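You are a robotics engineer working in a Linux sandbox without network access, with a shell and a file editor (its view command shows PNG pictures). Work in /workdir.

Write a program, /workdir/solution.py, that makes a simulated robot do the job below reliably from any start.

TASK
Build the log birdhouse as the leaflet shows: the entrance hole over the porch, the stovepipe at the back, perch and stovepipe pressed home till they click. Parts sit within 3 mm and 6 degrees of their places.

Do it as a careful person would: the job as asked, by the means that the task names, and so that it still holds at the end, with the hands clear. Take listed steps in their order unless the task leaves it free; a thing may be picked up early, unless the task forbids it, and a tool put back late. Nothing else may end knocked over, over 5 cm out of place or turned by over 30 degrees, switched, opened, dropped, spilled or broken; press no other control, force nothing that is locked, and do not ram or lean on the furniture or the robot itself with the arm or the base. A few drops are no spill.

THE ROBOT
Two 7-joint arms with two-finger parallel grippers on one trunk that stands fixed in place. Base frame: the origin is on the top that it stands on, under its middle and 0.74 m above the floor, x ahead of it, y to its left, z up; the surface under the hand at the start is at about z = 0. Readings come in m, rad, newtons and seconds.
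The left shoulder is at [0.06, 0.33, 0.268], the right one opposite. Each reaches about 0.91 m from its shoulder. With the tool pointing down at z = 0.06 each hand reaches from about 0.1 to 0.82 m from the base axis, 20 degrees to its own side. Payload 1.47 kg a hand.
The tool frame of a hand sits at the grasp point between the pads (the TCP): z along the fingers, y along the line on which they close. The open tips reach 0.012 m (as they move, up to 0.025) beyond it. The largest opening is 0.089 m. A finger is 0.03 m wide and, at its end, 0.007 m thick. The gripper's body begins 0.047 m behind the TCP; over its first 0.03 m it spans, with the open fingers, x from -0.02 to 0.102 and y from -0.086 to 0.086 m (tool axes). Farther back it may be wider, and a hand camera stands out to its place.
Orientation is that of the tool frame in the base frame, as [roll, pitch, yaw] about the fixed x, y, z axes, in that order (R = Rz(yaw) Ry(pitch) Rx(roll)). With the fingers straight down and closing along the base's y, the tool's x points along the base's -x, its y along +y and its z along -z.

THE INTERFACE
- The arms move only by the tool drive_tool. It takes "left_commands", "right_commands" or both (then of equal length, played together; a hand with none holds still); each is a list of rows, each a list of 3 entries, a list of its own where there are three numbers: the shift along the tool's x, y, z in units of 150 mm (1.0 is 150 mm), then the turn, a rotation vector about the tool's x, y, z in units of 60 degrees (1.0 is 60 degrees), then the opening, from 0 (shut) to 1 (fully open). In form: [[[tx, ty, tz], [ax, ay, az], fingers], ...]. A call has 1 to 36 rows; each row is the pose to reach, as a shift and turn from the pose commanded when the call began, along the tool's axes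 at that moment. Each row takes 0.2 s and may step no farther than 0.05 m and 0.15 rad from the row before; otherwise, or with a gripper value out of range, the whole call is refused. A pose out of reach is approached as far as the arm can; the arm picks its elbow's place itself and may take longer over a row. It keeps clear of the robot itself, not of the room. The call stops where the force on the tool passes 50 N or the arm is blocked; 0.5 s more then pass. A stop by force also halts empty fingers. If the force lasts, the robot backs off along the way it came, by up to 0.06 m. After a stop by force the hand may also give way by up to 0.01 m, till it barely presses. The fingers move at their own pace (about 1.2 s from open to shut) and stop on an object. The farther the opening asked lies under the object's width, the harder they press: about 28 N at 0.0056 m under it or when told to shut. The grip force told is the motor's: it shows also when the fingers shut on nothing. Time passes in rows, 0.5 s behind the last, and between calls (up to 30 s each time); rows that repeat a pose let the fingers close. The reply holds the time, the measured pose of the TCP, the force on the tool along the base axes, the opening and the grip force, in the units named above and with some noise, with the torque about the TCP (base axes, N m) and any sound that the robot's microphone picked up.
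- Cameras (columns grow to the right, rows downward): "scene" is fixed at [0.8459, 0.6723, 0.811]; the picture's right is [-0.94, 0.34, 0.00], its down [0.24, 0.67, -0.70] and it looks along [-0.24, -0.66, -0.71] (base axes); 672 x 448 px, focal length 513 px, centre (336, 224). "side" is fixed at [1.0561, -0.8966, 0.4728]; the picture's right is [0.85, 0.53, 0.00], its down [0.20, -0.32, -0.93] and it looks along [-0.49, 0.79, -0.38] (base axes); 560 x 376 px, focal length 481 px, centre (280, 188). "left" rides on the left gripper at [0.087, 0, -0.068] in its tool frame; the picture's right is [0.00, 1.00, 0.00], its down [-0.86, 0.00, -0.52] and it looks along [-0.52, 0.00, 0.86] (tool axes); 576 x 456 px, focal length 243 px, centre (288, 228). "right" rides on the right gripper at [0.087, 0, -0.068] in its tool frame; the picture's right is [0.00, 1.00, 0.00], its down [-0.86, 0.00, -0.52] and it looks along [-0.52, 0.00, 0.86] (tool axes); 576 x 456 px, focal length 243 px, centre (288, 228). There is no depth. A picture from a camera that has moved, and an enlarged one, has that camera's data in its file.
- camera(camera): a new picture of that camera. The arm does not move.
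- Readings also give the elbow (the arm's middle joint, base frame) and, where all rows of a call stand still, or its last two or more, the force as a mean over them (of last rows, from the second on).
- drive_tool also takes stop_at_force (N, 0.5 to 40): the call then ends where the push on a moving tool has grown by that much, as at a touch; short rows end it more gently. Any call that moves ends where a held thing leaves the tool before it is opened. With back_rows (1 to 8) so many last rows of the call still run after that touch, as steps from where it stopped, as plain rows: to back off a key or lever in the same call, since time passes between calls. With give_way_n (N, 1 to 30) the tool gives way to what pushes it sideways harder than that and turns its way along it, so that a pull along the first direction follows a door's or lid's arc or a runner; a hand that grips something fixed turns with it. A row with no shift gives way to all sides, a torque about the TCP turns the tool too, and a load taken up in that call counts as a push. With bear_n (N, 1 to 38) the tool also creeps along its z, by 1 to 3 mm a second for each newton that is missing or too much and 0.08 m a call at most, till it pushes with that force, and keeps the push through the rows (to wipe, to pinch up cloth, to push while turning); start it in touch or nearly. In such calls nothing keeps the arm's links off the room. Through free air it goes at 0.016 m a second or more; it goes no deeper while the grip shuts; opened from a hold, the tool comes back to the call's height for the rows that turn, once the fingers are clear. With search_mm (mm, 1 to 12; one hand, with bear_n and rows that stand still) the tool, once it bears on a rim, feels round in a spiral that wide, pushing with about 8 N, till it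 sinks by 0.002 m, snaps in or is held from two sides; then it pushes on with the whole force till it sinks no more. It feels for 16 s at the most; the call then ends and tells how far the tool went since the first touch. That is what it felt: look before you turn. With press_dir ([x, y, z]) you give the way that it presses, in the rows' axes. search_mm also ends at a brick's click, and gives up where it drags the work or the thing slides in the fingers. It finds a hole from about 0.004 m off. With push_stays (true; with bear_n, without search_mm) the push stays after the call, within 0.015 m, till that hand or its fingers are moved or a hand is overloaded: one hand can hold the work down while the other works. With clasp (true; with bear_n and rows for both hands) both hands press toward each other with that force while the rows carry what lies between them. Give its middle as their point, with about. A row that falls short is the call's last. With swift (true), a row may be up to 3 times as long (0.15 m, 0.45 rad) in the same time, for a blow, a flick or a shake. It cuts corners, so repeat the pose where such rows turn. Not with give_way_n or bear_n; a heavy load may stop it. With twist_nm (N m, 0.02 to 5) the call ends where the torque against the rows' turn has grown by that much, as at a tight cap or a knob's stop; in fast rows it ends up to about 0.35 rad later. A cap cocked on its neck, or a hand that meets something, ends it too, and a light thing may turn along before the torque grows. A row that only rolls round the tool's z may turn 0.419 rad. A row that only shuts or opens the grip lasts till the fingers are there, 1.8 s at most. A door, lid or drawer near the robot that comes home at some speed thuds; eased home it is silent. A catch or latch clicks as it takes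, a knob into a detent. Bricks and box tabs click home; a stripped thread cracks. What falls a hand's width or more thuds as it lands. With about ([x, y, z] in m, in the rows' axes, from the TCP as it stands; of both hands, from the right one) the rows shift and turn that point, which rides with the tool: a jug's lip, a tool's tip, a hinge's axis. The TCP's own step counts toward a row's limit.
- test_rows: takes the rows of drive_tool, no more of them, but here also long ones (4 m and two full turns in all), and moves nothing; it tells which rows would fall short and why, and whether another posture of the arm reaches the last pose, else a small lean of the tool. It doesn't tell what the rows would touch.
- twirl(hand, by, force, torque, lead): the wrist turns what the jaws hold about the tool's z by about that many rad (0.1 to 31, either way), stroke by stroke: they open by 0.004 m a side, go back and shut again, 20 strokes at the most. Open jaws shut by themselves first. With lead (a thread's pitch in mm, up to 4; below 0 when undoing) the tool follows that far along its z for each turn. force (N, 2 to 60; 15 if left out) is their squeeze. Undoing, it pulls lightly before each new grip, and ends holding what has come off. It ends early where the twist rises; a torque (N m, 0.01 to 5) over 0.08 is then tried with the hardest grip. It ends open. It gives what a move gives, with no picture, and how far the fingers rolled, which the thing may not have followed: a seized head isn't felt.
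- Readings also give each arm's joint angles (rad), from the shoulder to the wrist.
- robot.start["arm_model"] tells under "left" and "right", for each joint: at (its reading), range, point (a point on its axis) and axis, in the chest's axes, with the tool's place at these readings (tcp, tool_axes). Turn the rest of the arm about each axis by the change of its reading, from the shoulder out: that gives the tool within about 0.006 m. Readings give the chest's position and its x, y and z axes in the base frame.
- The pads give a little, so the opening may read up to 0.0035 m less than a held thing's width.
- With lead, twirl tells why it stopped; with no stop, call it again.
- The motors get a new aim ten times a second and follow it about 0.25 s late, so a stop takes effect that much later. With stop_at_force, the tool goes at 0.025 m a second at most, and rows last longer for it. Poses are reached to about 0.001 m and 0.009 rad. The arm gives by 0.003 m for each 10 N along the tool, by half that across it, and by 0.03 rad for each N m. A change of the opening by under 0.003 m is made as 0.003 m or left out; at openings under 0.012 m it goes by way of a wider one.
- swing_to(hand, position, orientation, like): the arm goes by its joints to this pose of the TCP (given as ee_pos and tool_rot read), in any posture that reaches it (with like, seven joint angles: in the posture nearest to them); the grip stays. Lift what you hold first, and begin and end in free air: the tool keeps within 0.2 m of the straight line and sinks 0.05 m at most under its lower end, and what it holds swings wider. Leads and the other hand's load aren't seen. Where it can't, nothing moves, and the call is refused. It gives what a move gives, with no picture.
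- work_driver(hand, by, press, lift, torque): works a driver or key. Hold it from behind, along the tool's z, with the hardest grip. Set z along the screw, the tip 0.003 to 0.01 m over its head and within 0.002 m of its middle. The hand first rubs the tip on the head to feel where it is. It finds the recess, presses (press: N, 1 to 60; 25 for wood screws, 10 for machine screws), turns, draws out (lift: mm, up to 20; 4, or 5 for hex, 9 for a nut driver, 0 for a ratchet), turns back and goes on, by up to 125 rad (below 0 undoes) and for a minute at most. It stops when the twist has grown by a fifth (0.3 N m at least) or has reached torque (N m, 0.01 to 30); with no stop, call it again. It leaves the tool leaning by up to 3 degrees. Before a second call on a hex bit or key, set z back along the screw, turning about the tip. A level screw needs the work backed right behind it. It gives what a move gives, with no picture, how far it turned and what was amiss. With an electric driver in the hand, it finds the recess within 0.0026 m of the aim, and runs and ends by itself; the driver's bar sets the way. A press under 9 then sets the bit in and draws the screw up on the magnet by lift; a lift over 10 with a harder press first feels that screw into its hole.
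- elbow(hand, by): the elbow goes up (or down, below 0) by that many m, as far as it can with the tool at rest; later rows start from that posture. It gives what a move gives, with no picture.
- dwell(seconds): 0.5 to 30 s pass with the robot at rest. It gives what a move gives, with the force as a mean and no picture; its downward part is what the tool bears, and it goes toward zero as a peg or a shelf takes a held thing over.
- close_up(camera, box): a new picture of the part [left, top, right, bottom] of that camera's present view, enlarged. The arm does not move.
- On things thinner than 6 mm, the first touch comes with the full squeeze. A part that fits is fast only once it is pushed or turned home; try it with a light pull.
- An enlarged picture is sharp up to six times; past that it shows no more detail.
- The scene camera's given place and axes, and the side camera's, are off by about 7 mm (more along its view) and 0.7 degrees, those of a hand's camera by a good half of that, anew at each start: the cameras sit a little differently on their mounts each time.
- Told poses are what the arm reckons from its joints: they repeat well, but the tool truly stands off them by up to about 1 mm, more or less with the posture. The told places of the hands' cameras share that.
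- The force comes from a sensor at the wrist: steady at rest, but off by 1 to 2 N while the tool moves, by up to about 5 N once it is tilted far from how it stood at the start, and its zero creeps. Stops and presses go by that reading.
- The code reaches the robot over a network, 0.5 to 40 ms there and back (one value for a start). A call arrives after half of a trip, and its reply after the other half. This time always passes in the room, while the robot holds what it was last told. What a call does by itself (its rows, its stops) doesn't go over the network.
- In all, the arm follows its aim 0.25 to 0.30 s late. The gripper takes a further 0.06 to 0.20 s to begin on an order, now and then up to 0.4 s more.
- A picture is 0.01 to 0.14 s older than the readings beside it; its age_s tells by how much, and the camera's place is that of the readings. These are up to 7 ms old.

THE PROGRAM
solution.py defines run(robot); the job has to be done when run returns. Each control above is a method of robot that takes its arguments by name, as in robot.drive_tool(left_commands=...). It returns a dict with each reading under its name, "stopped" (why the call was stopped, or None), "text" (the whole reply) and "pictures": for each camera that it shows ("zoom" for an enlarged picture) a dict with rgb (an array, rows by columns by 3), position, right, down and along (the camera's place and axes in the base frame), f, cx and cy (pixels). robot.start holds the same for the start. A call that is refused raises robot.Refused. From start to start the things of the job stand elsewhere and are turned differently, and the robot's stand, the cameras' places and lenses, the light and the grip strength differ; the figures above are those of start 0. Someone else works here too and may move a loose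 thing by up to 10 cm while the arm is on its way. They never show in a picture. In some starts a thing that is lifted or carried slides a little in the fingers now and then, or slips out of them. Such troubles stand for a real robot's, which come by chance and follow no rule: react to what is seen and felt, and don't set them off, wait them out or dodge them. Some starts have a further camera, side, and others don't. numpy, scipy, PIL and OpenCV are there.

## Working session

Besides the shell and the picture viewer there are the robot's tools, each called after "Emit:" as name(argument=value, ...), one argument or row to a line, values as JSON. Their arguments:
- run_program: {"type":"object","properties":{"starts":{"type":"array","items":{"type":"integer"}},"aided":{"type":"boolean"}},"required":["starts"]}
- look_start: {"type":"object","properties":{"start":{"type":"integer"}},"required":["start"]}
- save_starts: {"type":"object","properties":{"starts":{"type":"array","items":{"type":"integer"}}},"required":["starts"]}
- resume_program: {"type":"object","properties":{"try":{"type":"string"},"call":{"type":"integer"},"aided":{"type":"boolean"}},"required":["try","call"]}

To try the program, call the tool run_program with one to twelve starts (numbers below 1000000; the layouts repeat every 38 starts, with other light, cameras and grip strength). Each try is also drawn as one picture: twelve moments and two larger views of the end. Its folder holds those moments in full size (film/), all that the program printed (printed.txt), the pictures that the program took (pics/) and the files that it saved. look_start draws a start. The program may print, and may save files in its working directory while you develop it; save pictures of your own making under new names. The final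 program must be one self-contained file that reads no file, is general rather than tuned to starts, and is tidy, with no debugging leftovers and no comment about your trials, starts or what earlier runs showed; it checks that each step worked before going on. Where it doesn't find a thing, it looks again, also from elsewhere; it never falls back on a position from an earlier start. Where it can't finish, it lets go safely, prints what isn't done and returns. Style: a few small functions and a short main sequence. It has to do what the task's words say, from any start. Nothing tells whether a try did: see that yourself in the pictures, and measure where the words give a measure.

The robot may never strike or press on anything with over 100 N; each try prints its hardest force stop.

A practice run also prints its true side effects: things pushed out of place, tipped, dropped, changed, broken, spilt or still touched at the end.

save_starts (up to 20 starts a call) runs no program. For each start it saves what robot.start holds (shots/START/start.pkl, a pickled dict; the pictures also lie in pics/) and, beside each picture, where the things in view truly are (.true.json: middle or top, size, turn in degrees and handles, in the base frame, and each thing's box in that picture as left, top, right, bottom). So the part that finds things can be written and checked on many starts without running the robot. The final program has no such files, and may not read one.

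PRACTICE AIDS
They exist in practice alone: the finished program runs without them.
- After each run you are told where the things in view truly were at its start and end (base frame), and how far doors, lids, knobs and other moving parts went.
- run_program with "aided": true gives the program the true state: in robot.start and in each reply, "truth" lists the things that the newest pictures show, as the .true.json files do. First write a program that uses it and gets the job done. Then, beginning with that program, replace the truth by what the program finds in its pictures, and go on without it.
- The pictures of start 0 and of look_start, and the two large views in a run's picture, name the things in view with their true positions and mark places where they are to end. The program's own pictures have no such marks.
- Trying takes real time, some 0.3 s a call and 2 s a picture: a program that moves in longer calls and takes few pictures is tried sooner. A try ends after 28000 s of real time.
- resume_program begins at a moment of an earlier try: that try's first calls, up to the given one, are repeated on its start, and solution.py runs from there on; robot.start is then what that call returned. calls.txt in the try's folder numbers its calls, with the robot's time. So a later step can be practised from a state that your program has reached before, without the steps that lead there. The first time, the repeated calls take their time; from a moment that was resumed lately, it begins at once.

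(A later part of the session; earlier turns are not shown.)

View /workdir/v/ends.png

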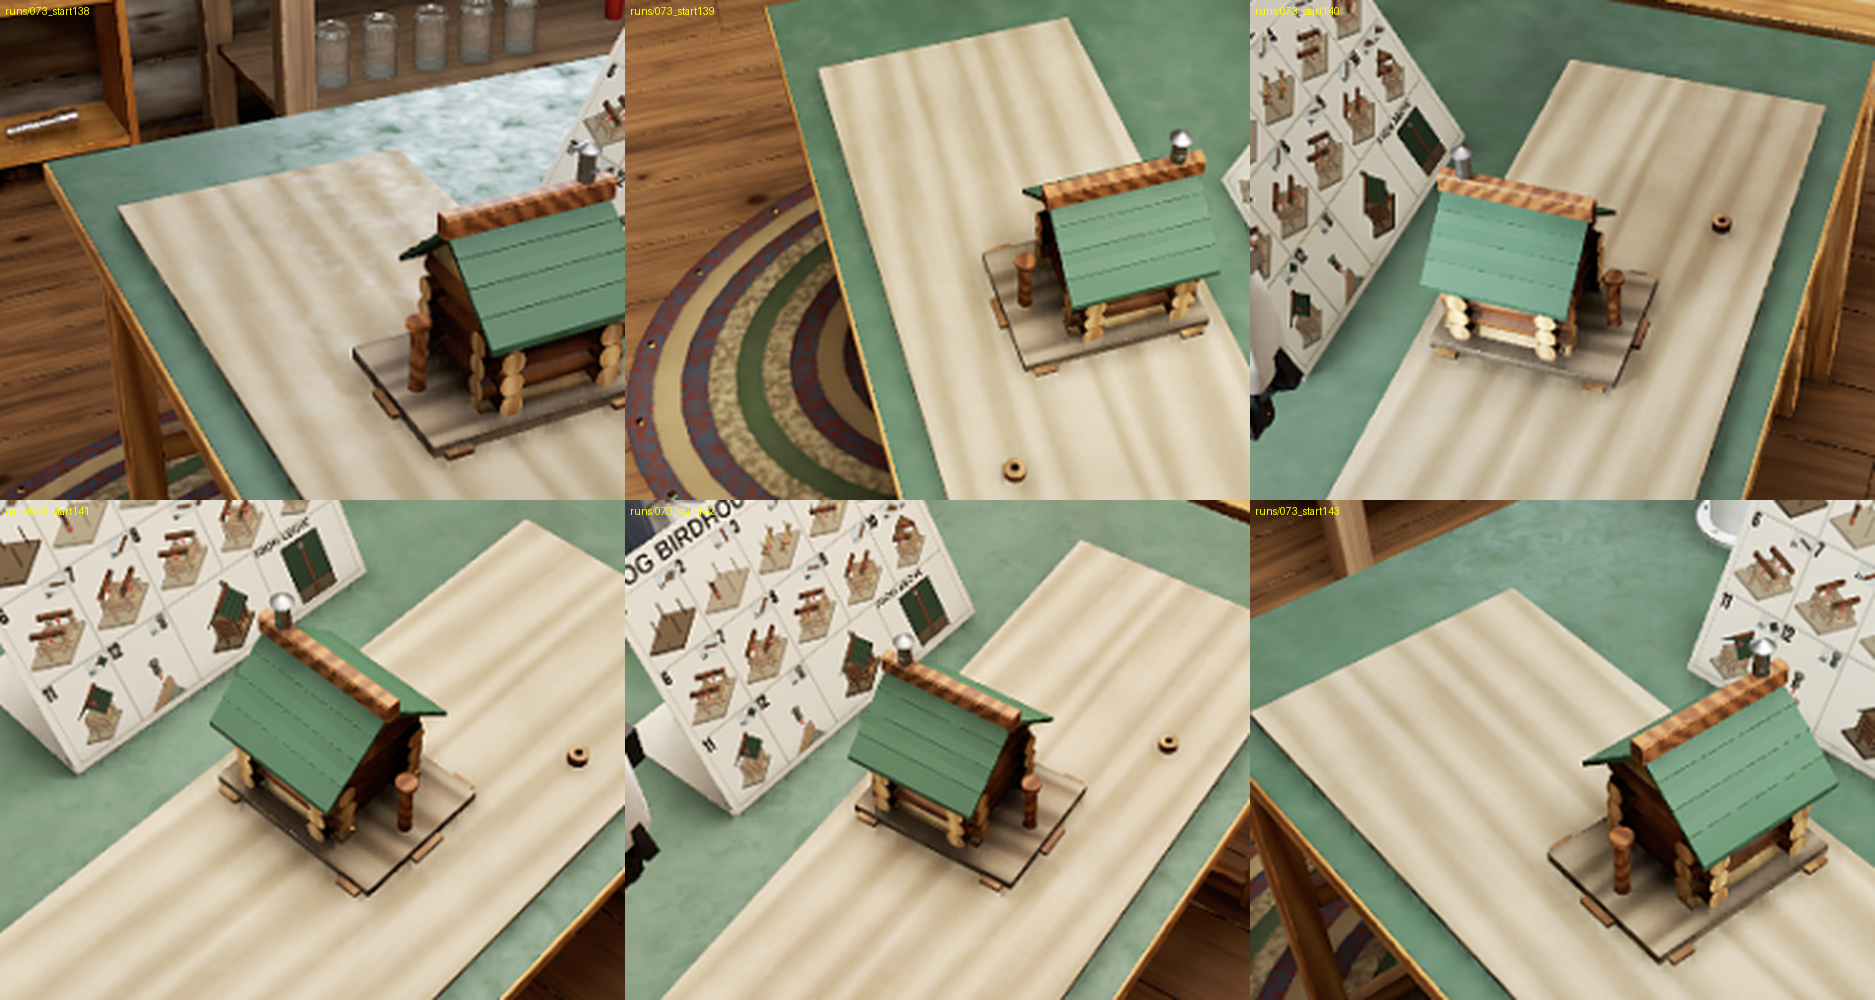

